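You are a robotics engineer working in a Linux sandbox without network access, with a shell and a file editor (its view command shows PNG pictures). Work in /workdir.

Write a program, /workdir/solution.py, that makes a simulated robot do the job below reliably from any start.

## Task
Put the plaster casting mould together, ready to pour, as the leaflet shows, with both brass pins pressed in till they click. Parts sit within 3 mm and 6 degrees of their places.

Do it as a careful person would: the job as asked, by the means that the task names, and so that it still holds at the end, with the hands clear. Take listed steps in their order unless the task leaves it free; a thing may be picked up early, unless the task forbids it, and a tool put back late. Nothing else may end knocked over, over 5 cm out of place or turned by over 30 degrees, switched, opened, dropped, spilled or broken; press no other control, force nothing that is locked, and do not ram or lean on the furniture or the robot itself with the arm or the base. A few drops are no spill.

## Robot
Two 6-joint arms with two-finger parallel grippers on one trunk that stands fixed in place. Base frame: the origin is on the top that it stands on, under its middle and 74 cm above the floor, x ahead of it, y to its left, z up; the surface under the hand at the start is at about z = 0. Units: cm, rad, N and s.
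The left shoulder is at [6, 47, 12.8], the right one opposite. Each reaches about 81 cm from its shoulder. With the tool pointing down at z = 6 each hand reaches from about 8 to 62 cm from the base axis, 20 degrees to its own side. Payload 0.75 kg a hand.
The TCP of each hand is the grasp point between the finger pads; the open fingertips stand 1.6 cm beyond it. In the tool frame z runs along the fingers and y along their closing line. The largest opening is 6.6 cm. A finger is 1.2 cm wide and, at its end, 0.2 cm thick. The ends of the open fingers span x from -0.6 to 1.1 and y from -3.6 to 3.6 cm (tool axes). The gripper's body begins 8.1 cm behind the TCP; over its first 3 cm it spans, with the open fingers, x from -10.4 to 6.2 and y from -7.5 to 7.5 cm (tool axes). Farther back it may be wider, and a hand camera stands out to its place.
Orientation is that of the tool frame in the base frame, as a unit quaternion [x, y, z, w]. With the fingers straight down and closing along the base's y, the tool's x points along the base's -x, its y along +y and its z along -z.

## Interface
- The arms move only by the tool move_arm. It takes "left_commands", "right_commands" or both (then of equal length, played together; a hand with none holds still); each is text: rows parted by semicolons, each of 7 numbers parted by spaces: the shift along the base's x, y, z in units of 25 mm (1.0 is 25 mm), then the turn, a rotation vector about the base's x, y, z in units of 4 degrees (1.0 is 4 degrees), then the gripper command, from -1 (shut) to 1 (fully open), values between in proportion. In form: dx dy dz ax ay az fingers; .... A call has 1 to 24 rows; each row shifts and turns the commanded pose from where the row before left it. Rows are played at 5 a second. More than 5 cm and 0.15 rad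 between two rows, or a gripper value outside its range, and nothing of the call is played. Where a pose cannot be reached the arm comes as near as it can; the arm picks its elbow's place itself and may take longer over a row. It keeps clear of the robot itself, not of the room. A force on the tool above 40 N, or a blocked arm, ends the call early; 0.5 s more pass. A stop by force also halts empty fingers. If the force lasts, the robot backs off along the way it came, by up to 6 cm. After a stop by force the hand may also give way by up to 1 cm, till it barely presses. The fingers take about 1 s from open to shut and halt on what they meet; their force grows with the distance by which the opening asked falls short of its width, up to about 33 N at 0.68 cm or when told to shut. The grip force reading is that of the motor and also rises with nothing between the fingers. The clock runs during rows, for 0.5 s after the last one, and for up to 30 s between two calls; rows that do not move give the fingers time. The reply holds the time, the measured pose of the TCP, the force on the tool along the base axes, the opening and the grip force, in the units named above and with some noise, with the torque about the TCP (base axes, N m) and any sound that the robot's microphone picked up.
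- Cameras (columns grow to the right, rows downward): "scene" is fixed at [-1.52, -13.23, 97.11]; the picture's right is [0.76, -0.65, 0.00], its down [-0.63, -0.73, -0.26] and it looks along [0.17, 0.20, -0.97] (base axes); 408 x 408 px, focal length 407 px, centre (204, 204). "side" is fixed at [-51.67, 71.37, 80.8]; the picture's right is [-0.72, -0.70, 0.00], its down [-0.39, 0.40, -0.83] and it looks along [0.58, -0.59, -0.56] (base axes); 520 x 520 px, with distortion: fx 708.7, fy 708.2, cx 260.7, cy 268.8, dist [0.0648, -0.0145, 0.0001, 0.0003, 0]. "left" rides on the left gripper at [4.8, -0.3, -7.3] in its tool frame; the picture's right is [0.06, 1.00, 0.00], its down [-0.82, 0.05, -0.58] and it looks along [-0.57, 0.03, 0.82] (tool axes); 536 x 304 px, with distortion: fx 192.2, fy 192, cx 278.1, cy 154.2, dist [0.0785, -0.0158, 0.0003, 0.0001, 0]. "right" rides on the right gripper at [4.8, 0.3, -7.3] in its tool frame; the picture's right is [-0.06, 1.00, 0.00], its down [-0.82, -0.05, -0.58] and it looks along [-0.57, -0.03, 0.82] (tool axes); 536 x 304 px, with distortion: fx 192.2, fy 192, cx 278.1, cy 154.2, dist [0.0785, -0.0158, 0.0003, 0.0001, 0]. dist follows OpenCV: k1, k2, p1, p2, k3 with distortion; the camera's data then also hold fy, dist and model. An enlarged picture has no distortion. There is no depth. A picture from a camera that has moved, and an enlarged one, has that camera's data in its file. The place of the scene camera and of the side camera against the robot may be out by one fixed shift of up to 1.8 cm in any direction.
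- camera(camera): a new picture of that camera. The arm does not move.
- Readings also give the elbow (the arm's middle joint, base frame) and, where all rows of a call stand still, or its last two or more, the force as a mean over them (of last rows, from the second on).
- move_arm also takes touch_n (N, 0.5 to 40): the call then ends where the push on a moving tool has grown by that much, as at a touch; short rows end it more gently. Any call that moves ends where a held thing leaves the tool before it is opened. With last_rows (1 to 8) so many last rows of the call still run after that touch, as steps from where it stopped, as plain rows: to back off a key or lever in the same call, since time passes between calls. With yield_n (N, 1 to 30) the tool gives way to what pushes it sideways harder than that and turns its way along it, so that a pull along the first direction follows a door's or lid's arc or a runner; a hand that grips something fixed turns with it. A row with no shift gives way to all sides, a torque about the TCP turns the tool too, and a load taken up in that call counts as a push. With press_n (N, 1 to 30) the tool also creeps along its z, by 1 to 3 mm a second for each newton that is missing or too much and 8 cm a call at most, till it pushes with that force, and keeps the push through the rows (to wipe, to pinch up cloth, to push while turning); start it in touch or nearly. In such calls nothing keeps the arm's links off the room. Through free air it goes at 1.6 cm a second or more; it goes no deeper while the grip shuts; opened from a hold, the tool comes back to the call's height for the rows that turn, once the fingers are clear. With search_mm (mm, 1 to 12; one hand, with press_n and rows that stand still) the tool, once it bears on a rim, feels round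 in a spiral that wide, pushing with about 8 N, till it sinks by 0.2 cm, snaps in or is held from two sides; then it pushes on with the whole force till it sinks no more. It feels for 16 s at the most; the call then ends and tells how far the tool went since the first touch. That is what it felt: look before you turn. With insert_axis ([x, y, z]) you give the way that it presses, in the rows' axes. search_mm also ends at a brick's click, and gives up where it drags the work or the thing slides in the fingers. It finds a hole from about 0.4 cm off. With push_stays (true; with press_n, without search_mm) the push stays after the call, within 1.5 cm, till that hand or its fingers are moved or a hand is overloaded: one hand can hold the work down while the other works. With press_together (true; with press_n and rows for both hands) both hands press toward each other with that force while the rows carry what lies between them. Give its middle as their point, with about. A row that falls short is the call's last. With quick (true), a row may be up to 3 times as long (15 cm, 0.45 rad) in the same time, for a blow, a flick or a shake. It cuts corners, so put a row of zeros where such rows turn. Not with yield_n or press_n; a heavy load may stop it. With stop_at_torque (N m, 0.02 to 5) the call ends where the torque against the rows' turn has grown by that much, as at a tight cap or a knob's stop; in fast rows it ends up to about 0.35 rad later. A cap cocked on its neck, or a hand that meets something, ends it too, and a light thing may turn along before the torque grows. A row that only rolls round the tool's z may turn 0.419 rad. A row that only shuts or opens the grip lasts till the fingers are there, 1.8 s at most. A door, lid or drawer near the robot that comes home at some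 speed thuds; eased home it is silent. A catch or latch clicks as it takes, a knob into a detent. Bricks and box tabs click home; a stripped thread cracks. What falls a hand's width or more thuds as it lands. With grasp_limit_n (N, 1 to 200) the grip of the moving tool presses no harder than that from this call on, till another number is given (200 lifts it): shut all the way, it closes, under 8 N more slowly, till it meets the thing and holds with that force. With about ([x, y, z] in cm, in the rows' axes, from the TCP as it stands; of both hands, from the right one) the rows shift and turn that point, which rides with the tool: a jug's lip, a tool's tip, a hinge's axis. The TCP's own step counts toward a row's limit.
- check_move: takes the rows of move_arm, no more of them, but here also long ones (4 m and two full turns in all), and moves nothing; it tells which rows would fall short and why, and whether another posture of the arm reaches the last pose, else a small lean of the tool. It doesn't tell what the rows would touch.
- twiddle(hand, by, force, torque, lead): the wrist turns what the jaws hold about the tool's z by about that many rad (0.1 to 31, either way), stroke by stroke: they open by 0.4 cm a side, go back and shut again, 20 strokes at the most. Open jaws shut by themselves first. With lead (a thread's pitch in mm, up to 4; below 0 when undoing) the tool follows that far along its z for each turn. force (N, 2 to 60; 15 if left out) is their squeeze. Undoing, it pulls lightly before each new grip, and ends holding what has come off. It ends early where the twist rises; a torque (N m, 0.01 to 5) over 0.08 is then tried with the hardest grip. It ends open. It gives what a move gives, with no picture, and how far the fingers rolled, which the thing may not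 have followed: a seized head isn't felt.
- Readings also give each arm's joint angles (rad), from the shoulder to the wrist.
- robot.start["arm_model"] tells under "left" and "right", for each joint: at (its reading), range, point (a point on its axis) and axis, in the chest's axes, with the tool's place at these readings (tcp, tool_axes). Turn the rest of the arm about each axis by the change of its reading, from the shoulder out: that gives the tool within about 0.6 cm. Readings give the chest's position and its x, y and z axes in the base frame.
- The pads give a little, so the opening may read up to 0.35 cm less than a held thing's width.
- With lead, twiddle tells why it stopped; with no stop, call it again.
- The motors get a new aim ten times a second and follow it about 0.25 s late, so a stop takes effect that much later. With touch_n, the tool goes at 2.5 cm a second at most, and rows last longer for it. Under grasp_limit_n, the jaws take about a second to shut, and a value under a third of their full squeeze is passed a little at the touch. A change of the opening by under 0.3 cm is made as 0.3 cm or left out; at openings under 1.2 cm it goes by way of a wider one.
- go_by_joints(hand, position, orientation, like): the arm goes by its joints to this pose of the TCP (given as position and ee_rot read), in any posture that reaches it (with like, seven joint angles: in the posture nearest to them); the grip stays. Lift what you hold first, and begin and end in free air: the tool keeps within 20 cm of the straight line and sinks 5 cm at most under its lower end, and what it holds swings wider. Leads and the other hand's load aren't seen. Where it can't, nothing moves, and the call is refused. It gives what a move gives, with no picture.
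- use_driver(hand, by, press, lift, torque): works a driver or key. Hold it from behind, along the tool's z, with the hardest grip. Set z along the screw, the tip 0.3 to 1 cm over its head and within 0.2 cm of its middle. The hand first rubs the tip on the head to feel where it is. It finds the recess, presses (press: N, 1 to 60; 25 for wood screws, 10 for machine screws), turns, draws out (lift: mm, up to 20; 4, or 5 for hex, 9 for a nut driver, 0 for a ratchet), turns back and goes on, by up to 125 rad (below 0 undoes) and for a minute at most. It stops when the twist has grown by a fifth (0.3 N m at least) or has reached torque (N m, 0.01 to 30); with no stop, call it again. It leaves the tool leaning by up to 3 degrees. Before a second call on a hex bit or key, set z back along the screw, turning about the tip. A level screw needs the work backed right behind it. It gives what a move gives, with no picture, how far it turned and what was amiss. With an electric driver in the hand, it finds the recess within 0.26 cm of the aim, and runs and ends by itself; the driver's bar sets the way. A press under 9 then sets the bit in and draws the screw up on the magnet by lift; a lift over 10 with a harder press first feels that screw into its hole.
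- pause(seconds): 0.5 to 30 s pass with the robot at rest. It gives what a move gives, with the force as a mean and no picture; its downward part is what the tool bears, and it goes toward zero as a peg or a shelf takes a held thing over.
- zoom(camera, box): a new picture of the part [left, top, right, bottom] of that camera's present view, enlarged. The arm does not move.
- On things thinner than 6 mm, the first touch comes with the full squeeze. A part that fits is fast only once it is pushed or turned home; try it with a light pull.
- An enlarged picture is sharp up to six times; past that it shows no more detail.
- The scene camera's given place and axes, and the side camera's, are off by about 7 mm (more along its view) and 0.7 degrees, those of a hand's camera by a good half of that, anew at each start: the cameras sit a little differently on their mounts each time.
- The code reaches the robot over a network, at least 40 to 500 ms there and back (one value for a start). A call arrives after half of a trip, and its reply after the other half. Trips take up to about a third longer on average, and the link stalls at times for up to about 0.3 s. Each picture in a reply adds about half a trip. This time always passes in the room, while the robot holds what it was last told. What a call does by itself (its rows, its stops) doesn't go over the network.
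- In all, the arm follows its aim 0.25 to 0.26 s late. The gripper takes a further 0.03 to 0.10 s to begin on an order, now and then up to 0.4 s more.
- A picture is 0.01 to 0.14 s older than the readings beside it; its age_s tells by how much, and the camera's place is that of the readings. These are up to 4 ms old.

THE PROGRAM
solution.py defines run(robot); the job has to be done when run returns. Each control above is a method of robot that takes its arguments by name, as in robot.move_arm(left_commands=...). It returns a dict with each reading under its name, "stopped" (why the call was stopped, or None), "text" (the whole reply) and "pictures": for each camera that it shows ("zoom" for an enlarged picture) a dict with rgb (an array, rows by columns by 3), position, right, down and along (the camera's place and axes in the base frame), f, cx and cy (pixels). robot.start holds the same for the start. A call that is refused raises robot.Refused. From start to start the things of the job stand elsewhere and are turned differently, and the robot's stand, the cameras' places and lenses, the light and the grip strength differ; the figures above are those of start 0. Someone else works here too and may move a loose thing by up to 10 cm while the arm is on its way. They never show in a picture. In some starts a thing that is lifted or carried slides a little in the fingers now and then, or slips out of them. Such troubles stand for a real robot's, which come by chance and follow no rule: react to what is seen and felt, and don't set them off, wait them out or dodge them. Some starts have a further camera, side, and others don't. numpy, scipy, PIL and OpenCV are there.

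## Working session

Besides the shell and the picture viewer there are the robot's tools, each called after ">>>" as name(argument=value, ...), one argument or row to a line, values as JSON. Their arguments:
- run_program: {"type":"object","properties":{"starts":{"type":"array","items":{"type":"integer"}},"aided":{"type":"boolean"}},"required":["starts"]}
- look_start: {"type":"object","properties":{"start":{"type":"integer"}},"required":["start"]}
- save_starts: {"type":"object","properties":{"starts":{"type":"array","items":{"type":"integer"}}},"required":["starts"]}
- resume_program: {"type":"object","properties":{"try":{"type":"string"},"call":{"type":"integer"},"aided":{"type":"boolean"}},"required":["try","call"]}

Start 0 reads:
time: 0.0
left_position: [29.1, 20.2, 28.2]
left_ee_rot: [0.001, 1.0, 0.007, -0.006]
left_ft_force: [-0.5, 0.1, 0.2]
left_torque: [-0.01, 0.0, 0.0]
left_gripper_width: 6.6
left_grip_force: 0.1
left_joint angles: [0.859, 0.01, 0.0, 1.379, 0.0, 1.772, 0.855]
left_elbow: [10.09, 42.27, 42.7]
right_position: [35.01, -4.25, 22.74]
right_ee_rot: [-0.004, 1.0, -0.011, -0.006]
right_ft_force: [-0.2, -0.3, -1.1]
right_torque: [0.01, -0.04, -0.02]
right_gripper_width: 6.6
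right_grip_force: 0.1
right_joint angles: [0.976, 0.73, 0.0, 0.447, -0.002, 1.988, 0.967]
right_elbow: [19.68, -26.8, 31.2]
chest position: [0.0, -0.0, 12.8]
chest axes: [[1.0, 0.0004, 0.0], [-0.0004, 1.0, 0.0], [0.0, 0.0, 1.0]]
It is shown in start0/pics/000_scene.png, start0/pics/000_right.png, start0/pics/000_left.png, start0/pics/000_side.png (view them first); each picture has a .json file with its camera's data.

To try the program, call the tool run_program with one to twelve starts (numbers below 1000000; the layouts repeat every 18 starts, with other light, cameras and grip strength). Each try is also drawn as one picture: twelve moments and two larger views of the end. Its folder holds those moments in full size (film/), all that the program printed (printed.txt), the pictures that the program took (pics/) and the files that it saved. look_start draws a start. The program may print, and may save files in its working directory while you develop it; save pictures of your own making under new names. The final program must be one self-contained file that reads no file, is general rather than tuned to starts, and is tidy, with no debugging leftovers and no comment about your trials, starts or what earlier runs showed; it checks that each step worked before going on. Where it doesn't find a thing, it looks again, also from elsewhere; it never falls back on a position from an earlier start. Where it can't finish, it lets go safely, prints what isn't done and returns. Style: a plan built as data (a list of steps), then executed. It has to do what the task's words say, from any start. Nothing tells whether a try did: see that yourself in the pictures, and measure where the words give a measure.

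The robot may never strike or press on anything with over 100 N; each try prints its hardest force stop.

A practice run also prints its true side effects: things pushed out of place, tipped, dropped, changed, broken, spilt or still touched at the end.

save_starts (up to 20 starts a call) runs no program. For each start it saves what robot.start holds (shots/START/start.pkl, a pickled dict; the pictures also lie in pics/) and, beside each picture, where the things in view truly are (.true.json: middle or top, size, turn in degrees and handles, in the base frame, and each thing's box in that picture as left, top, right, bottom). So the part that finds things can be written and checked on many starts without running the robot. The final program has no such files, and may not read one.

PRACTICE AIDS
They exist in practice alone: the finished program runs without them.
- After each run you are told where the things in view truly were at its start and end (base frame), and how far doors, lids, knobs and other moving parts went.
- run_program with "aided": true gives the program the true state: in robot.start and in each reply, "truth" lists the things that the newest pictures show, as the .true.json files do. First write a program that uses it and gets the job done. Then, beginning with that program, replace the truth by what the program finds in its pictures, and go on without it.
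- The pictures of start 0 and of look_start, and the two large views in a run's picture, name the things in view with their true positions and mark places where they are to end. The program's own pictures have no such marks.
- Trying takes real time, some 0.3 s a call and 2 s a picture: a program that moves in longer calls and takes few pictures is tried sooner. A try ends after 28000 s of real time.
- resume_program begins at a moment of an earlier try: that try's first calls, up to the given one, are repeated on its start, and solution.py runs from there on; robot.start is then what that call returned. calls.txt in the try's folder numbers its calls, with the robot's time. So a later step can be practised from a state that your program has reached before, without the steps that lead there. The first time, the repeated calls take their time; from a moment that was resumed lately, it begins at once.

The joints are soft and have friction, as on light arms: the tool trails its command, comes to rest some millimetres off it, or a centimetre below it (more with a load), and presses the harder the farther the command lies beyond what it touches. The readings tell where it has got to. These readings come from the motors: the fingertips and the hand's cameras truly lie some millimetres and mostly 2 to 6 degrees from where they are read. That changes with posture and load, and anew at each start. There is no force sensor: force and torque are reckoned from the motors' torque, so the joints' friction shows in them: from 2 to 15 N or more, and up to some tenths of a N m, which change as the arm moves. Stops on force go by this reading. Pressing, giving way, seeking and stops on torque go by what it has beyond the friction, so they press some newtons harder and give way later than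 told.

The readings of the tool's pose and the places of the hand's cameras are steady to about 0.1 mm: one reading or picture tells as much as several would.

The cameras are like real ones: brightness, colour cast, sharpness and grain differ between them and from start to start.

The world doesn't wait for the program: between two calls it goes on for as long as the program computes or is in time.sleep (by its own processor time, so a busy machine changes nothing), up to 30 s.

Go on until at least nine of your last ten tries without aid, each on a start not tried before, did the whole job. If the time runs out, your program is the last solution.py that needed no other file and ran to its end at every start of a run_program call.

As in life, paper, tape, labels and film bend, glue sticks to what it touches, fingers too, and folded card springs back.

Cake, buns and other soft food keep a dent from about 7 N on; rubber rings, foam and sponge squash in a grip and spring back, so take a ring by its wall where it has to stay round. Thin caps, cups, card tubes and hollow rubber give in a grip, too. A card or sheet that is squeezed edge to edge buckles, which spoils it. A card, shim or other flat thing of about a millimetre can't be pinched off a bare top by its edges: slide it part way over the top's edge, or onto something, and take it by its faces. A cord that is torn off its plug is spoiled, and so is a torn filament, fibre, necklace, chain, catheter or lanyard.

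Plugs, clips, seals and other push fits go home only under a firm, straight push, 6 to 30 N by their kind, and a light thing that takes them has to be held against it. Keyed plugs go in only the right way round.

```bash
cd /workdir; ls -laR . | head -50; cat start0/pics/*.json
```

```text
.:
total 16
drwxr-xr-x  4 agent agent 4096 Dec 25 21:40 .
drwxr-xr-x 22 root  root  4096 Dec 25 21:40 ..
drwxr-xr-x  2 agent agent 4096 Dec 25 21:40 pics
drwxr-xr-x  3 agent agent 4096 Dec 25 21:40 start0

./pics:
total 8
drwxr-xr-x 2 agent agent 4096 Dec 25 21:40 .
drwxr-xr-x 4 agent agent 4096 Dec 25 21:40 ..

./start0:
total 12
drwxr-xr-x 3 agent agent 4096 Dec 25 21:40 .
drwxr-xr-x 4 agent agent 4096 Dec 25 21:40 ..
drwxr-xr-x 2 agent agent 4096 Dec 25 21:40 pics

./start0/pics:
total 1096
drwxr-xr-x 2 agent agent   4096 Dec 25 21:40 .
drwxr-xr-x 3 agent agent   4096 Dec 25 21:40 ..
-rw-r--r-- 1 agent agent    273 Jan  1  1970 000_left.json
-rw-r--r-- 1 agent agent 208240 Jan  1  1970 000_left.png
-rw-r--r-- 1 agent agent    274 Jan  1  1970 000_right.json
-rw-r--r-- 1 agent agent 193813 Jan  1  1970 000_right.png
-rw-r--r-- 1 agent agent    193 Jan  1  1970 000_scene.json
-rw-r--r-- 1 agent agent 275895 Jan  1  1970 000_scene.png
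-rw-r--r-- 1 agent agent    272 Jan  1  1970 000_side.json
-rw-r--r-- 1 agent agent 410506 Jan  1  1970 000_side.png
{"position": [24.46, 19.91, 35.59], "right": [-0.0571, 0.9982, 0.0145], "down": [0.8237, 0.0389, 0.5657], "along": [0.5641, 0.0442, -0.8245], "f": 192.2, "cx": 278.1, "cy": 154.2, "fy": 192.0, "dist": [0.0785, -0.0158, 0.0003, 0.0001, 0], "model": "radial", "age_s": 0.021}{"position": [30.35, -3.76, 30.07], "right": [0.0534, 0.9984, -0.0217], "down": [0.8239, -0.0318, 0.5658], "along": [0.5642, -0.048, -0.8242], "f": 192.2, "cx": 278.1, "cy": 154.2, "fy": 192.0, "dist": [0.0785, -0.0158, 0.0003, 0.0001, 0], "model": "radial", "age_s": 0.016}{"position": [-1.52, -13.23, 97.11], "right": [0.7605, -0.6493, 0.0], "down": [-0.6275, -0.735, -0.257], "along": [0.1669, 0.1955, -0.9664], "f": 406.7, "cx": 204.0, "cy": 204.0, "age_s": 0.03}{"position": [-51.67, 71.37, 80.8], "right": [-0.7154, -0.6987, 0.0], "down": [-0.3941, 0.4035, -0.8257], "along": [0.577, -0.5907, -0.564], "f": 708.7, "cx": 260.7, "cy": 268.8, "fy": 708.2, "dist": [0.0648, -0.0145, 0.0001, 0.0003, 0], "model": "radial", "age_s": 0.027}
```

View /workdir/start0/pics/000_scene.png

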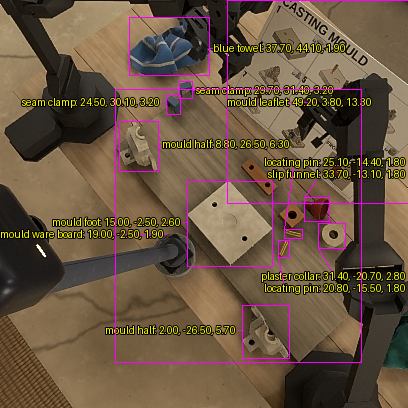

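View /workdir/start0/pics/000_right.png

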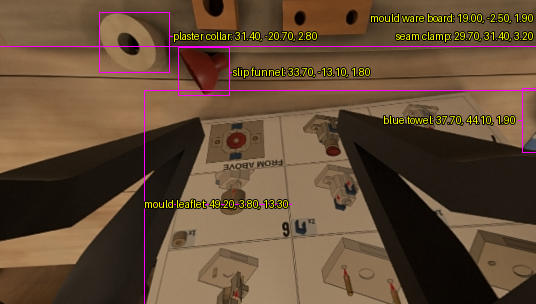

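View /workdir/start0/pics/000_left.png

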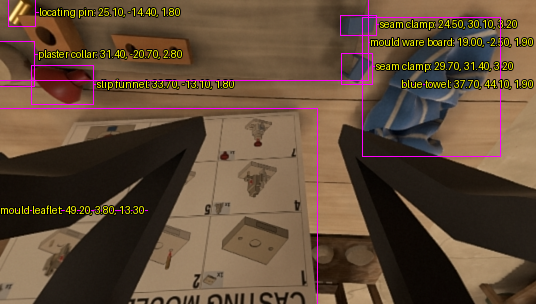

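View /workdir/start0/pics/000_side.png

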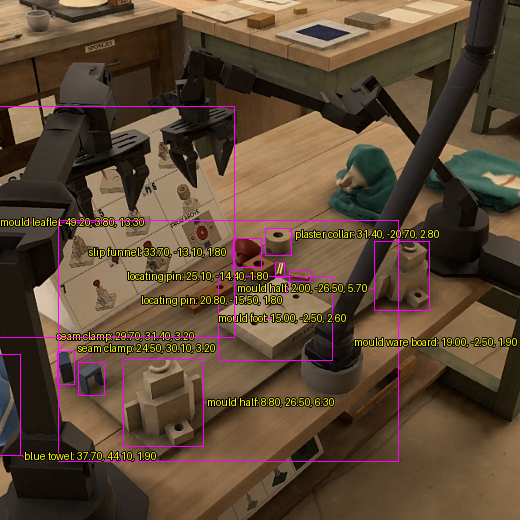

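>>> save_starts(
  starts=[0,1,2,3,4,5,6,7,8,9,10,11,12,13,14,15,16,17],
)

```text
shots/0: start.pkl, pics/000_scene.true.json, pics/000_right.true.json, pics/000_left.true.json, pics/000_side.true.json
shots/1: start.pkl, pics/000_scene.true.json, pics/000_right.true.json, pics/000_left.true.json, pics/000_side.true.json
shots/2: start.pkl, pics/000_scene.true.json, pics/000_right.true.json, pics/000_left.true.json, pics/000_side.true.json
shots/3: start.pkl, pics/000_scene.true.json, pics/000_right.true.json, pics/000_left.true.json, pics/000_side.true.json
shots/4: start.pkl, pics/000_scene.true.json, pics/000_right.true.json, pics/000_left.true.json, pics/000_side.true.json
shots/5: start.pkl, pics/000_scene.true.json, pics/000_right.true.json, pics/000_left.true.json, pics/000_side.true.json
shots/6: start.pkl, pics/000_scene.true.json, pics/000_right.true.json, pics/000_left.true.json, pics/000_side.true.json
shots/7: start.pkl, pics/000_scene.true.json, pics/000_right.true.json, pics/000_left.true.json, pics/000_side.true.json
shots/8: start.pkl, pics/000_scene.true.json, pics/000_right.true.json, pics/000_left.true.json, pics/000_side.true.json
shots/9: start.pkl, pics/000_scene.true.json, pics/000_right.true.json, pics/000_left.true.json, pics/000_side.true.json
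shots/10: start.pkl, pics/000_scene.true.json, pics/000_right.true.json, pics/000_left.true.json, pics/000_side.true.json
shots/11: start.pkl, pics/000_scene.true.json, pics/000_right.true.json, pics/000_left.true.json, pics/000_side.true.json
shots/12: start.pkl, pics/000_scene.true.json, pics/000_right.true.json, pics/000_left.true.json, pics/000_side.true.json
shots/13: start.pkl, pics/000_scene.true.json, pics/000_right.true.json, pics/000_left.true.json, pics/000_side.true.json
shots/14: start.pkl, pics/000_scene.true.json, pics/000_right.true.json, pics/000_left.true.json, pics/000_side.true.json
shots/15: start.pkl, pics/000_scene.true.json, pics/000_right.true.json, pics/000_left.true.json, pics/000_side.true.json
shots/16: start.pkl, pics/000_scene.true.json, pics/000_right.true.json, pics/000_left.true.json, pics/000_side.true.json
shots/17: start.pkl, pics/000_scene.true.json, pics/000_right.true.json, pics/000_left.true.json, pics/000_side.true.json
```

```bash
cd /workdir; ls -R shots | head -40; nproc; free -g; python3 -c "import cv2, scipy, numpy, PIL; print(cv2.__version__, scipy.__version__, numpy.__version__, PIL.__version__)"; pip list 2>/dev/null
```

```text
shots:
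0
1
10
11
12
13
14
15
16
17
2
3
4
5
6
7
8
9

shots/0:
pics
start.pkl

shots/0/pics:
000_left.json
000_left.png
000_left.true.json
000_right.json
000_right.png
000_right.true.json
000_scene.json
000_scene.png
000_scene.true.json
000_side.json
000_side.png
000_side.true.json

shots/1:
pics
2
               total        used        free      shared  buff/cache   available
Mem:               3           0           3           0           0           3
Swap:              0           0           0
4.12.0 1.16.1 2.3.5 12.3.0
```

```bash
cd /workdir; mkdir -p w; python3 -c "
import cv2,numpy as np
for k in range(3):
    ims=[cv2.resize(cv2.imread(f'shots/{i}/pics/000_scene.png'),(612,612),interpolation=cv2.INTER_CUBIC) for i in range(6*k,6*k+6)]
    cv2.imwrite(f'w/m{k}.png',np.vstack([np.hstack(ims[:3]),np.hstack(ims[3:])]))
"
```

```text
(no output)
```

View /workdir/w/m0.png

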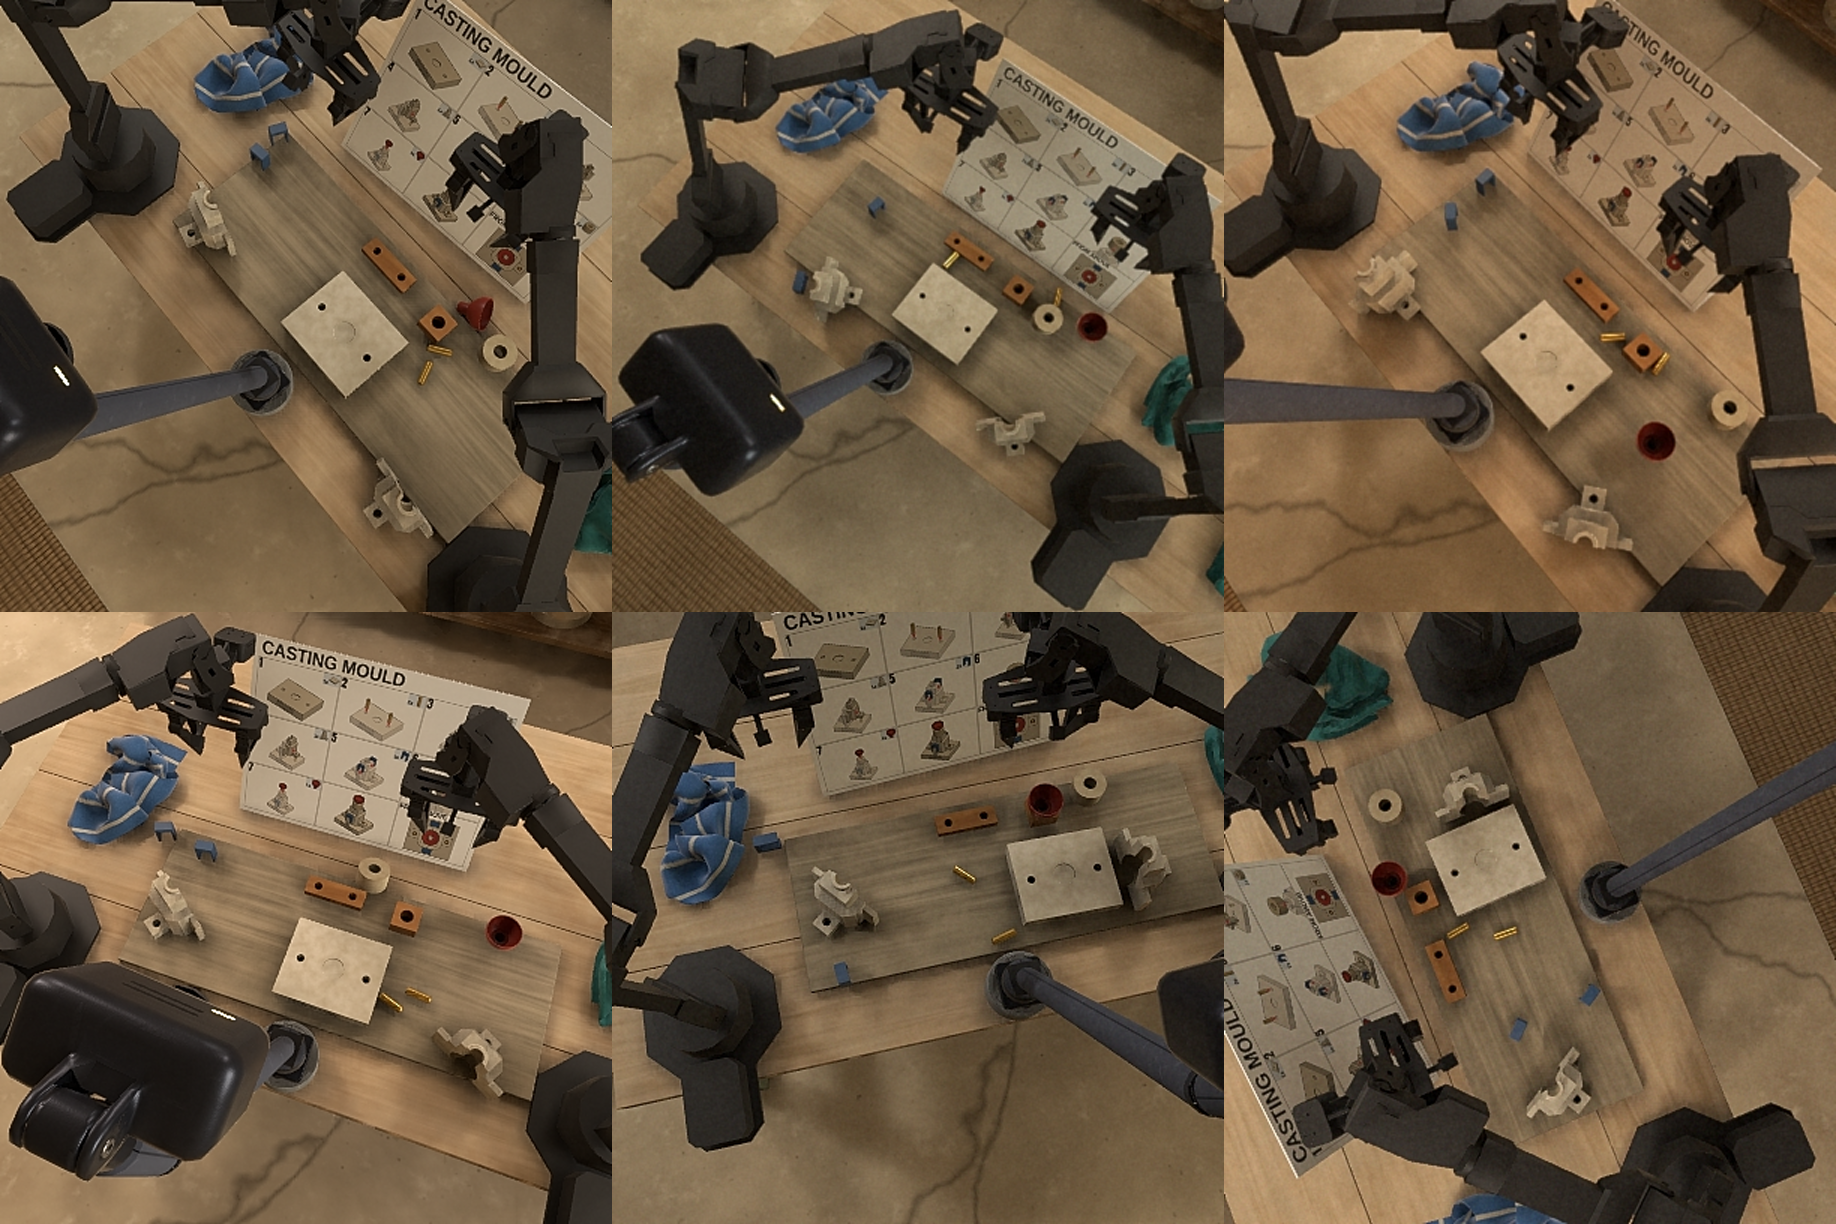

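View /workdir/w/m1.png

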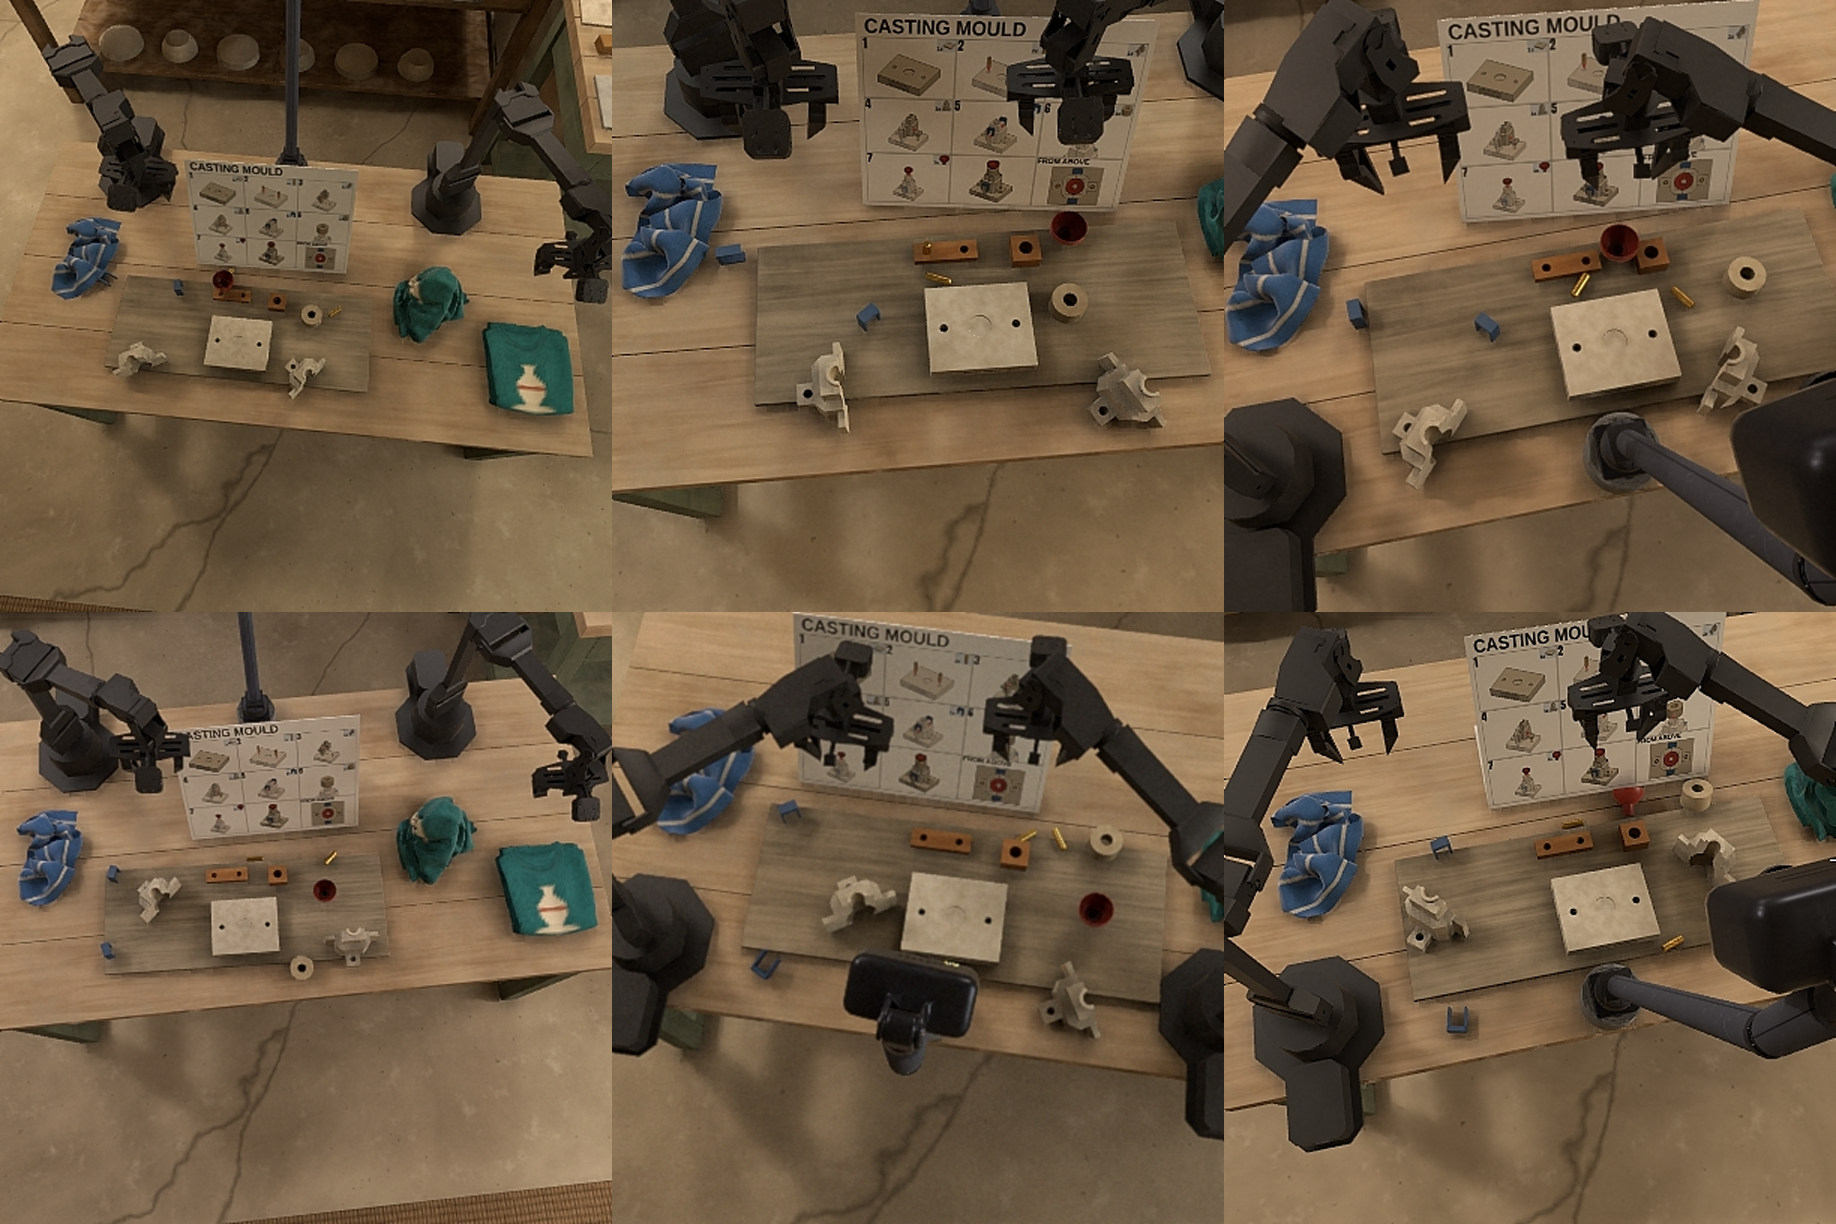

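View /workdir/w/m2.png

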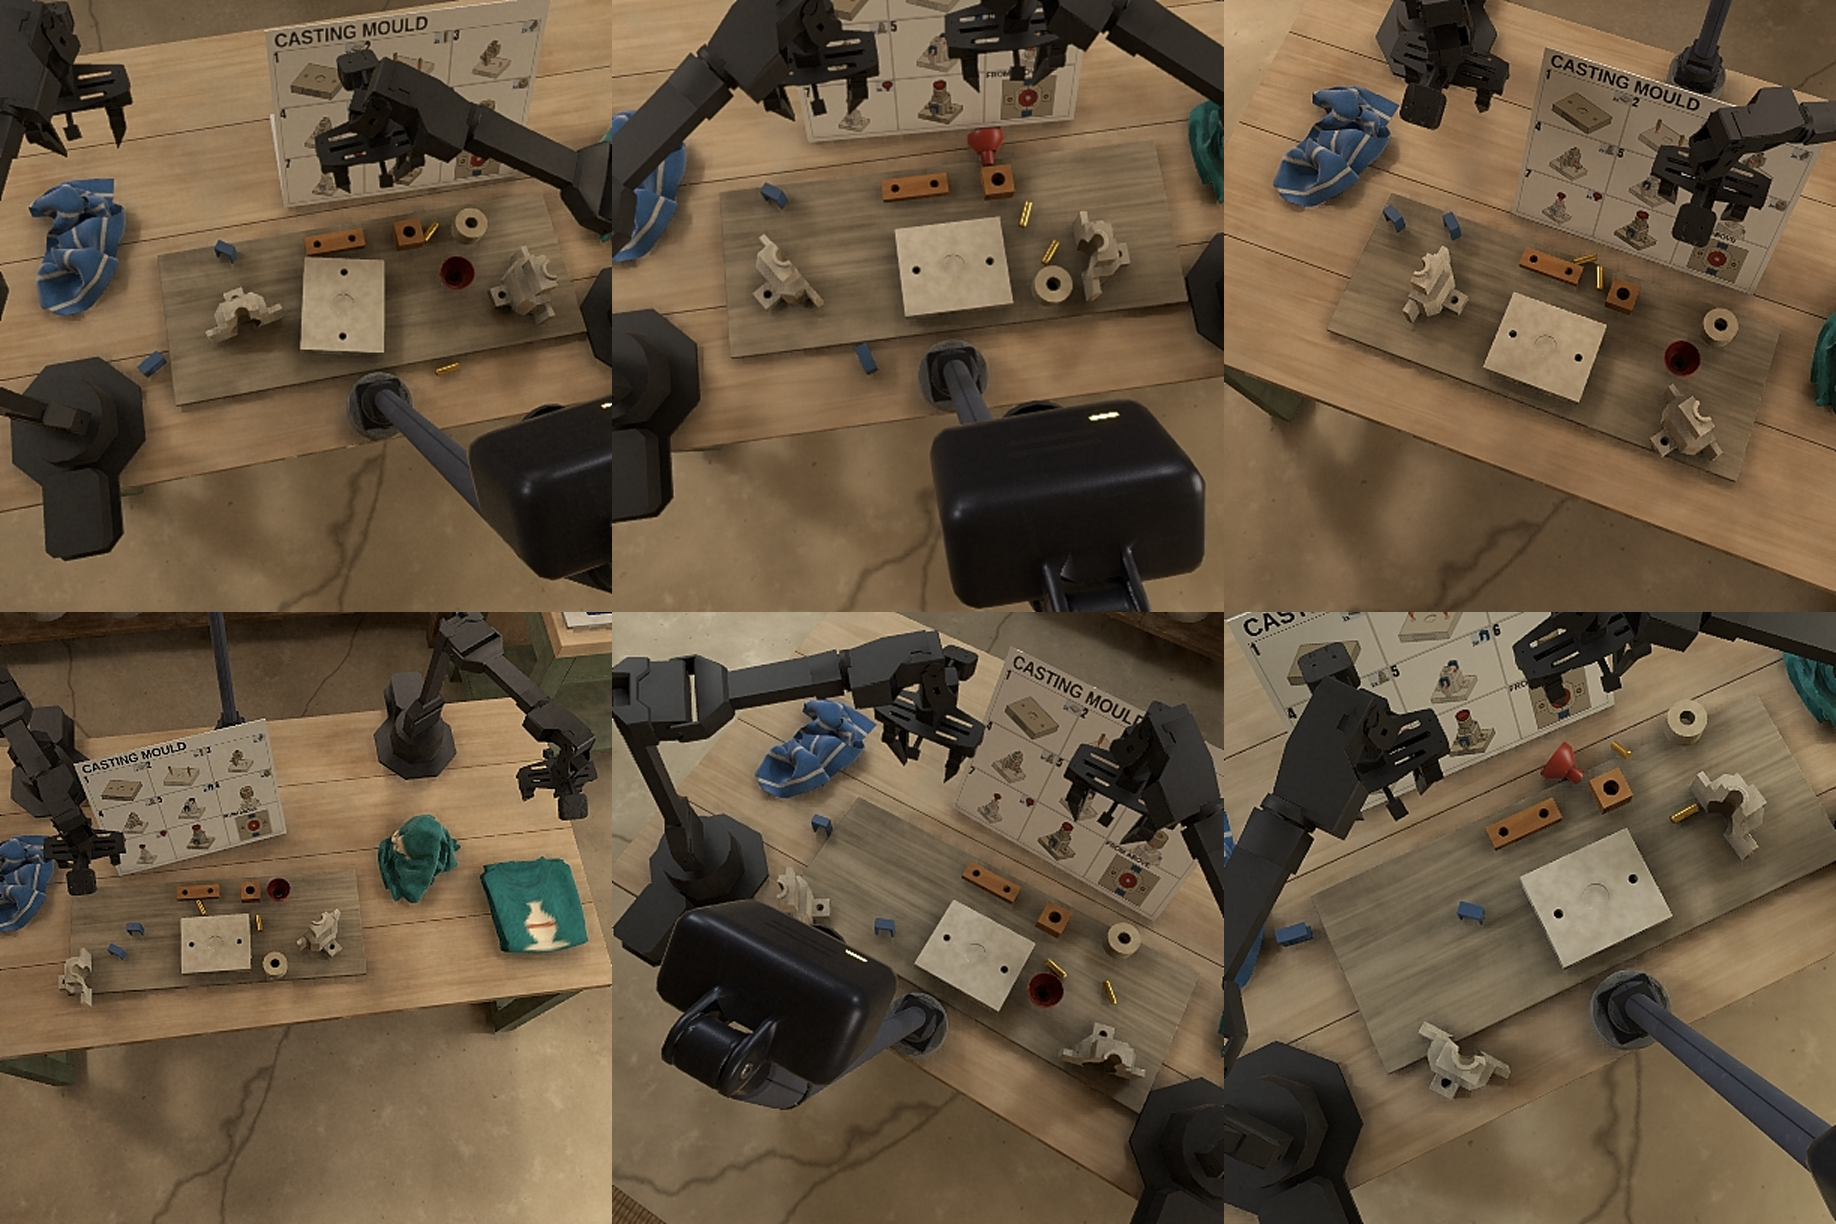

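```bash
cd /workdir; python3 -c "
import json
for i in range(18):
    print('---',i)
    T=json.load(open(f'shots/{i}/pics/000_scene.true.json'))['things']
    for t in sorted(T,key=lambda t:t['name']):
        if 'size' in t: print(' ',t['name'][-10:].ljust(10),t['centre'],t['yaw'],t['tilt'], t['size'] if i==0 or t['name'] in('mould foot',) else '')
"
```

```text
--- 0
  cating pin [20.8, -15.5, 1.8] 113.0 90 [1.2, 1.2, 4.0]
  cating pin [25.1, -14.4, 1.8] -145.0 90 [1.2, 1.2, 4.0]
  mould foot [15.0, -2.5, 2.6] -90.0 0 [15.6, 13.2, 2.8]
  mould half [2.0, -26.5, 5.7] 174.0 10 [7.0, 12.3, 10.2]
  mould half [8.8, 26.5, 6.3] 166.0 0 [7.0, 12.3, 10.2]
  ld leaflet [49.2, 3.8, 13.3] -85.0 0 [42.0, 19.3, 26.5]
  ware board [19.0, -2.5, 1.9] -90.0 0 [68.0, 26.0, 3.8]
  ter collar [31.4, -20.7, 2.8] 38.0 0 [5.4, 5.4, 3.2]
  seam clamp [24.5, 30.1, 3.2] 95.0 0 [3.1, 1.8, 4.0]
  seam clamp [29.7, 31.4, 3.2] -23.0 0 [3.1, 1.8, 4.0]
  lip funnel [33.7, -13.1, 1.8] 148.0 63 [5.6, 5.3, 4.8]
--- 1
  cating pin [24.8, 3.2, 1.8] -95.0 90 
  cating pin [31.4, -18.1, 1.8] 111.0 90 
  mould foot [15.0, -2.5, 2.6] -90.0 0 [15.6, 13.2, 2.8]
  mould half [3.4, -26.1, 5.8] -134.0 15 
  mould half [5.4, 15.9, 6.3] -65.0 10 
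  ld leaflet [45.2, -7.2, 13.3] -91.0 0 
  ware board [19.0, -2.5, 1.9] -90.0 0 
  ter collar [26.1, -18.8, 2.8] -171.0 0 
  seam clamp [2.8, 24.1, 1.6] 26.0 90 
  seam clamp [24.2, 21.6, 3.2] -9.0 0 
  lip funnel [29.2, -26.2, 3.6] -174.0 0 
--- 2
  cating pin [28.7, -14.1, 1.8] 101.0 90 
  cating pin [26.1, -6.0, 1.8] -128.0 90 
  mould foot [15.0, -2.5, 2.6] -90.0 0 [15.6, 13.2, 2.8]
  mould half [4.6, -23.0, 6.1] 37.0 10 
  mould half [3.9, 21.7, 6.0] -87.0 9 
  ld leaflet [49.3, 9.6, 13.3] -90.0 0 
  ware board [19.0, -2.5, 1.9] -90.0 0 
  ter collar [30.6, -25.8, 2.8] 13.0 0 
  seam clamp [28.9, 28.7, 3.2] -174.0 0 
  seam clamp [20.2, 27.2, 3.2] -130.0 0 
  lip funnel [18.5, -22.0, 3.6] 67.0 0 
--- 3
  cating pin [13.4, -12.6, 1.8] 161.0 90 
  cating pin [16.0, -16.4, 1.8] 175.0 90 
  mould foot [15.0, -2.5, 2.6] -90.0 0 [15.6, 13.2, 2.8]
  mould half [10.1, -27.1, 6.3] -30.0 0 
  mould half [14.8, 26.3, 6.3] 145.0 0 
  ld leaflet [49.6, 2.7, 13.3] -89.0 0 
  ware board [19.0, -2.5, 1.9] -90.0 0 
  ter collar [33.5, -3.5, 2.4] 82.0 19 
  seam clamp [30.0, 33.5, 2.0] -68.0 0 
  seam clamp [28.2, 24.8, 3.2] -82.0 0 
  lip funnel [29.0, -26.1, 3.6] -161.0 0 
--- 4
  cating pin [19.4, 3.9, 1.8] 138.0 90 
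  cating pin [8.1, 0.2, 1.8] -167.0 90 
  mould foot [15.6, -11.3, 2.6] -91.0 0 [15.6, 13.2, 2.8]
  mould half [14.0, -25.0, 6.3] -90.0 0 
  mould half [17.3, 25.5, 6.3] 130.0 0 
  ld leaflet [49.2, 3.4, 13.3] -87.0 0 
  ware board [19.0, -2.5, 1.9] -90.0 0 
  ter collar [29.7, -19.5, 2.8] -96.0 0 
  seam clamp [7.2, 25.9, 3.2] -175.0 0 
  seam clamp [31.8, 34.2, 1.6] -4.0 90 
  lip funnel [27.5, -11.0, 4.2] -90.0 0 
--- 5
  cating pin [18.2, -0.3, 1.8] -161.0 90 
  cating pin [25.2, -3.7, 1.8] 163.0 90 
  mould foot [16.6, -12.5, 2.6] 1.0 0 [15.6, 13.2, 2.8]
  mould half [15.0, -24.8, 6.3] -90.0 0 
  mould half [18.5, 26.8, 6.3] 120.0 0 
  ld leaflet [48.8, -2.5, 13.3] -84.0 0 
  ware board [20.0, -2.3, 1.9] -90.0 0 
  ter collar [28.3, -26.9, 2.8] 145.0 0 
  seam clamp [22.0, 14.7, 3.2] 43.0 0 
  seam clamp [9.4, 14.0, 3.2] 31.0 0 
  lip funnel [31.9, -15.2, 3.6] -112.0 0 
--- 6
  al t-shirt [54.6, 66.8, 3.1] 91.0 0 
  al t-shirt [53.7, 66.3, 1.0] 89.0 0 
  cating pin [35.4, -14.0, 0.6] 63.0 90 
  cating pin [43.9, 16.3, 1.8] 39.0 90 
  mould foot [55.5, -7.8, 2.6] 90.0 0 [15.6, 13.2, 2.8]
  mould half [61.3, 8.2, 6.3] -128.0 0 
  mould half [61.0, -32.7, 6.3] -152.0 0 
  ld leaflet [22.6, -2.5, 13.3] 91.0 0 
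  ware board [51.5, -7.8, 1.9] 90.0 0 
  ter collar [46.2, 10.2, 2.8] 0.0 0 
  seam clamp [41.6, -26.2, 3.2] -166.0 0 
  seam clamp [39.9, -47.0, 0.9] -25.0 90 
  lip funnel [39.3, -14.1, 3.6] 19.0 0 
--- 7
  cating pin [46.7, -11.7, 1.8] -23.0 90 
  cating pin [42.2, -13.2, 3.4] 89.0 0 
  mould foot [55.8, -6.4, 2.6] 89.0 0 [15.6, 13.2, 2.8]
  mould half [69.2, 11.7, 5.6] -59.0 11 
  mould half [63.7, -30.4, 6.3] -88.0 0 
  ld leaflet [24.5, -1.0, 13.3] 83.0 0 
  ware board [51.8, -6.3, 1.9] 89.0 0 
  ter collar [52.8, 7.6, 2.8] 3.0 0 
  seam clamp [52.8, -22.8, 3.2] -52.0 0 
  seam clamp [39.7, -44.5, 1.6] -84.0 90 
  lip funnel [41.4, 9.0, 3.6] -98.0 0 
--- 8
  cating pin [20.4, -14.2, 1.8] 143.0 90 
  cating pin [25.1, 0.1, 1.8] -148.0 90 
  mould foot [15.0, -2.5, 2.6] -90.0 0 [15.6, 13.2, 2.8]
  mould half [6.2, -18.1, 6.3] -128.0 0 
  mould half [7.3, 25.9, 6.3] 50.0 0 
  ld leaflet [46.8, -6.2, 13.3] -96.0 0 
  ware board [19.0, -2.5, 1.9] -90.0 0 
  ter collar [21.3, -23.5, 2.8] 73.0 0 
  seam clamp [20.6, 14.6, 3.2] 41.0 0 
  seam clamp [26.6, 32.8, 2.0] -175.0 0 
  lip funnel [29.1, -6.4, 3.6] 114.0 0 
--- 9
  al t-shirt [54.6, 66.8, 3.1] 91.0 0 
  al t-shirt [53.7, 66.3, 1.0] 89.0 0 
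  cating pin [41.1, 14.9, 1.8] 44.0 90 
  cating pin [39.0, -3.7, 0.6] 177.0 90 
  mould foot [56.9, -7.4, 2.6] 88.0 0 [15.6, 13.2, 2.8]
  mould half [65.3, 17.4, 6.3] 0.0 0 
  mould half [46.4, -29.0, 6.3] -134.0 0 
  ld leaflet [23.0, 2.0, 13.3] 90.0 0 
  ware board [52.9, -7.2, 1.9] 88.0 0 
  ter collar [67.8, 5.1, 2.4] 95.0 19 
  seam clamp [40.6, -38.0, 3.2] -16.0 0 
  seam clamp [59.5, -39.9, 3.2] -164.0 0 
  lip funnel [50.6, 12.4, 3.6] -4.0 0 
--- 10
  cating pin [31.6, -18.2, 1.8] 119.0 90 
  cating pin [31.4, -12.5, 1.8] -141.0 90 
  mould foot [15.0, -2.5, 2.6] -90.0 0 [15.6, 13.2, 2.8]
  mould half [2.3, -21.0, 5.7] 118.0 12 
  mould half [16.3, 14.3, 6.3] 32.0 0 
  ld leaflet [46.3, 6.6, 13.3] -90.0 0 
  ware board [19.0, -2.5, 1.9] -90.0 0 
  ter collar [31.5, -25.6, 2.8] -161.0 0 
  seam clamp [3.5, 26.7, 1.5] -120.0 108 
  seam clamp [29.8, 27.5, 3.2] 121.0 0 
  lip funnel [18.7, -24.6, 3.6] 27.0 0 
--- 11
  cating pin [7.0, -12.4, 1.8] -162.0 90 
  cating pin [33.1, -1.3, 0.6] 2.0 90 
  mould foot [15.0, -2.5, 2.6] -90.0 0 [15.6, 13.2, 2.8]
  mould half [20.7, -23.6, 6.3] -58.0 0 
  mould half [17.4, 27.5, 6.3] 137.0 0 
  ld leaflet [48.4, -8.1, 13.3] -91.0 0 
  ware board [19.0, -2.5, 1.9] -90.0 0 
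  ter collar [33.5, -24.5, 2.4] -2.0 19 
  seam clamp [31.6, 22.8, 3.2] -75.0 0 
  seam clamp [1.5, 25.0, 0.9] -102.0 90 
  lip funnel [34.9, -12.0, 1.8] -153.0 63 
--- 12
  cating pin [27.6, -15.0, 1.8] -141.0 90 
  cating pin [4.1, -12.4, 0.6] -171.0 90 
  mould foot [17.0, 2.4, 2.6] -13.0 0 [15.6, 13.2, 2.8]
  mould half [14.4, -25.6, 6.3] 96.0 0 
  mould half [19.4, 19.1, 6.3] 11.0 0 
  ld leaflet [46.2, -12.6, 13.3] -92.0 0 
  ware board [19.0, -2.5, 1.9] -90.0 0 
  ter collar [27.0, -21.5, 2.8] -90.0 0 
  seam clamp [29.6, 19.8, 3.2] -125.0 0 
  seam clamp [13.2, 34.3, 1.6] 122.0 90 
  lip funnel [18.4, -16.5, 3.6] -73.0 0 
--- 13
  cating pin [22.8, -14.4, 1.8] 67.0 90 
  cating pin [16.5, -17.1, 1.8] -128.0 90 
  mould foot [15.8, -2.3, 2.6] -91.0 0 [15.6, 13.2, 2.8]
  mould half [14.6, -24.8, 6.3] -91.0 0 
  mould half [16.5, 23.6, 6.3] 124.0 0 
  ld leaflet [48.4, -4.3, 13.3] -93.0 0 
  ware board [19.8, -2.3, 1.9] -91.0 0 
  ter collar [11.1, -16.1, 2.8] 102.0 0 
  seam clamp [30.4, 22.8, 3.2] 54.0 0 
  seam clamp [4.2, 12.0, 1.6] -162.0 90 
  lip funnel [33.7, -10.1, 2.5] -98.0 81 
--- 14
  cating pin [41.2, -3.8, 1.8] -71.0 90 
  cating pin [38.9, -7.1, 1.8] 38.0 90 
  mould foot [55.6, -8.0, 2.6] 90.0 0 [15.6, 13.2, 2.8]
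  mould half [61.6, 14.9, 6.3] -37.0 0 
  mould half [52.9, -26.2, 6.3] 82.0 0 
  ld leaflet [25.2, -0.6, 13.3] 90.0 0 
  ware board [51.6, -8.0, 1.9] 90.0 0 
  ter collar [43.0, 16.5, 2.8] -94.0 0 
  seam clamp [43.5, -38.8, 3.2] -117.0 0 
  seam clamp [41.4, -29.4, 3.2] 47.0 0 
  lip funnel [50.8, 12.3, 3.6] -85.0 0 
--- 15
  al t-shirt [54.6, 66.8, 3.1] 91.0 0 
  al t-shirt [53.7, 66.3, 1.0] 89.0 0 
  cating pin [51.2, 1.6, 1.8] -35.0 90 
  cating pin [45.8, -11.5, 1.8] -44.0 90 
  mould foot [55.5, -8.7, 2.6] 87.0 0 [15.6, 13.2, 2.8]
  mould half [57.6, 16.6, 6.3] 34.0 0 
  mould half [60.2, -41.0, 6.3] -90.0 0 
  ld leaflet [21.8, -11.6, 13.3] 99.0 0 
  ware board [51.5, -8.5, 1.9] 87.0 0 
  ter collar [62.0, 4.3, 2.8] -127.0 0 
  seam clamp [49.8, -26.8, 3.2] -97.0 0 
  seam clamp [54.7, -31.2, 3.2] 58.0 0 
  lip funnel [44.8, 7.0, 3.6] -162.0 0 
--- 16
  cating pin [20.2, -15.2, 1.8] 171.0 90 
  cating pin [21.0, -24.6, 1.8] 153.0 90 
  mould foot [15.0, -2.5, 2.6] -90.0 0 [15.6, 13.2, 2.8]
  mould half [12.0, -26.8, 6.3] 15.0 0 
  mould half [8.1, 26.1, 6.3] -57.0 0 
  ld leaflet [47.7, -5.8, 13.3] -93.0 0 
  ware board [19.0, -2.5, 1.9] -90.0 0 
  ter collar [29.7, -22.5, 2.8] 138.0 0 
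  seam clamp [11.5, 12.9, 3.2] 112.0 0 
  seam clamp [22.9, 33.5, 2.0] 99.0 0 
  lip funnel [14.8, -15.1, 3.6] -172.0 0 
--- 17
  cating pin [32.5, -15.2, 1.6] 24.0 127 
  cating pin [20.5, -18.8, 1.8] -176.0 90 
  mould foot [15.0, -2.5, 2.6] -90.0 0 [15.6, 13.2, 2.8]
  mould half [18.0, -25.6, 6.3] -82.0 0 
  mould half [2.3, 23.5, 5.7] 126.0 11 
  ld leaflet [49.4, 2.9, 13.3] -91.0 0 
  ware board [19.0, -2.5, 1.9] -90.0 0 
  ter collar [31.8, -24.6, 2.8] 105.0 0 
  seam clamp [27.9, 35.2, 1.6] 82.0 90 
  seam clamp [20.1, 13.0, 3.2] -130.0 0 
  lip funnel [33.0, -7.1, 2.5] 93.0 81 
```

```bash
cd /workdir; cat > solution.py <<'EOF'
import numpy as np, cv2, pickle
def run(robot):
    print([m for m in dir(robot) if not m.startswith('_')])
    r=robot.move_arm(left_commands=";".join(["0 1 0 0 0 0 1"]*8), right_commands=";".join(["0 -1 0 0 0 0 1"]*8))
    print(r['text']); print(r.keys()); print(r['pictures'].keys())
    # leaflet panels
    k=0
    for y in (20,60,100):
        for x in (165,225,285):
            r=robot.zoom(camera="scene",box=[x-4,y-4,x+64,y+50])
            p=r['pictures']['zoom']
            if k==0: print(r['text'], {a:(b if a!='rgb' else b.shape) for a,b in p.items()})
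            cv2.imwrite(f'leaf{k}.png',p['rgb'][...,::-1]); k+=1
    for k,(x,y) in enumerate([(140,255),(345,260),(170,212),(80,170),(305,200),(305,152),(220,175),(245,215)]):
        r=robot.zoom(camera="scene",box=[x-34,y-34,x+34,y+34])
        cv2.imwrite(f'part{k}.png',r['pictures']['zoom']['rgb'][...,::-1])
EOF
```

```text
(no output)
```

>>> run_program(
  starts=[7],
)

```text
start 7: the program ran to its end; ended at 8 s after 18 calls; force stops 0; side effects: none; picture: runs/002_start7/film.png
truly, at the start (base frame, cm): mould foot middle [55.8, -6.4, 2.6], turned 89.0 degrees; mould half middle [69.2, 11.7, 5.6], turned -59.0 degrees; seam clamp middle [52.8, -22.8, 3.2], turned -52.0 degrees; mould half middle [63.7, -30.4, 6.3], turned -88.0 degrees; seam clamp middle [39.7, -44.5, 1.6], turned -84.0 degrees; plaster collar middle [52.8, 7.6, 2.8], turned 3.0 degrees; slip funnel middle [41.4, 9.0, 3.6], turned -98.0 degrees; locating pin middle [46.7, -11.7, 1.8], turned -23.0 degrees; locating pin middle [42.2, -13.2, 3.4], turned 89.0 degrees; mould leaflet middle [24.5, -1.0, 13.3], turned 83.0 degrees; mould ware board middle [51.8, -6.3, 1.9], turned 89.0 degrees; blue towel middle [32.2, -54.1, 1.9], its own corners [[26.6, -62.3, 0.1], [21.6, -47.6, 0.2], [31.2, -46.6, 2.9], [43.7, -58.1, 0.1]], 25% lying open; teal t-shirt middle [38.2, 41.5, 3.5], its own corners (two of the hem, then the upper outer ends) [[46.2, 40.9, 0.2], [38.3, 38.9, 0.1], [36.4, 51.3, 0.1], [44.2, 34.1, 0.3]], the middle of its top edge [28.9, 46.7, 0.2], 18% lying open
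truly, at the end (base frame, cm): mould foot middle [55.8, -6.4, 2.6], turned 89.0 degrees; mould half middle [69.2, 11.7, 5.6], turned -59.0 degrees; seam clamp middle [52.8, -22.8, 3.2], turned -52.0 degrees; mould half middle [63.7, -30.4, 6.3], turned -88.0 degrees; seam clamp middle [39.7, -44.5, 1.6], turned -84.0 degrees; plaster collar middle [52.8, 7.6, 2.8], turned 3.0 degrees; slip funnel middle [41.4, 9.0, 3.6], turned -98.0 degrees; locating pin middle [46.7, -11.7, 1.8], turned -23.0 degrees; locating pin middle [42.2, -13.2, 3.4], turned 89.0 degrees; teal t-shirt middle [38.2, 41.5, 3.5], its own corners (two of the hem, then the upper outer ends) [[46.2, 40.9, 0.2], [38.3, 38.9, 0.1], [36.4, 51.3, 0.1], [44.2, 34.1, 0.3]], the middle of its top edge [28.9, 46.7, 0.2], 18% lying open; blue towel middle [32.2, -54.1, 1.9], its own corners [[26.6, -62.3, 0.1], [21.6, -47.6, 0.2], [31.2, -46.6, 2.9], [43.7, -58.1, 0.1]], 25% lying open; mould leaflet middle [24.5, -1.0, 13.3], turned 83.0 degrees; mould ware board middle [51.8, -6.3, 1.9], turned 89.0 degrees
['Refused', 'start']
time: 2.3
left_position: [34.71, 25.39, 23.03]
left_ee_rot: [0.003, 1.0, 0.008, -0.011]
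left_ft_force: [4.5, -4.3, 3.5]
left_torque: [0.01, 0.07, 0.06]
left_gripper_width: 6.59
left_grip_force: 0.1
left_joint angles: [0.646, 0.016, 0.0, 1.545, 0.0, 1.606, 0.639]
left_elbow: [11.22, 43.12, 42.69]
right_position: [36.32, -50.75, 27.68]
right_ee_rot: [-0.001, 1.0, 0.002, -0.01]
right_ft_force: [3.0, 0.4, 0.7]
right_torque: [0.04, 0.07, -0.06]
right_gripper_width: 6.59
right_grip_force: 0.1
right_joint angles: [-0.122, -0.154, 0.0, 1.581, 0.0, 1.737, -0.126]
right_elbow: [7.3, -47.2, 43.42]
left joints allow a turn about the tool's z of: [3.665, -2.269]
right joints allow a turn about the tool's z of: [3.142, -2.793]
chest position: [0.01, 0.01, 12.82]
chest axes: [[1.0, 0.0, 0.0], [0.0, 1.0, 0.0], [0.0, 0.0, 1.0]]
dict_keys(['stopped', 'text', 'time', 'left_position', 'left_ee_rot', 'left_ft_force', 'left_torque', 'left_gripper_width', 'left_grip_force', 'left_joint angles', 'left_elbow', 'right_position', 'right_ee_rot', 'right_ft_force', 'right_torque', 'right_gripper_width', 'right_grip_force', 'right_joint angles', 'right_elbow', "left joints allow a turn about the tool's z of", "right joints allow a turn about the tool's z of", 'chest position', 'chest axes', 'pictures'])
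dict_keys([])
6.00 times; it has an f, cx and cy of its own {'position': array([ 87.07, -17.97,  95.65]), 'right': array([0.0749, 0.9972, 0.    ]), 'down': array([ 0.9276, -0.0696, -0.3671]), 'along': array([-0.3661,  0.0275, -0.9302]), 'f': 2625.0, 'cx': 258.0, 'cy': 1170.0, 'age_s': 0.128, 'rgb': (408, 408, 3)}
```

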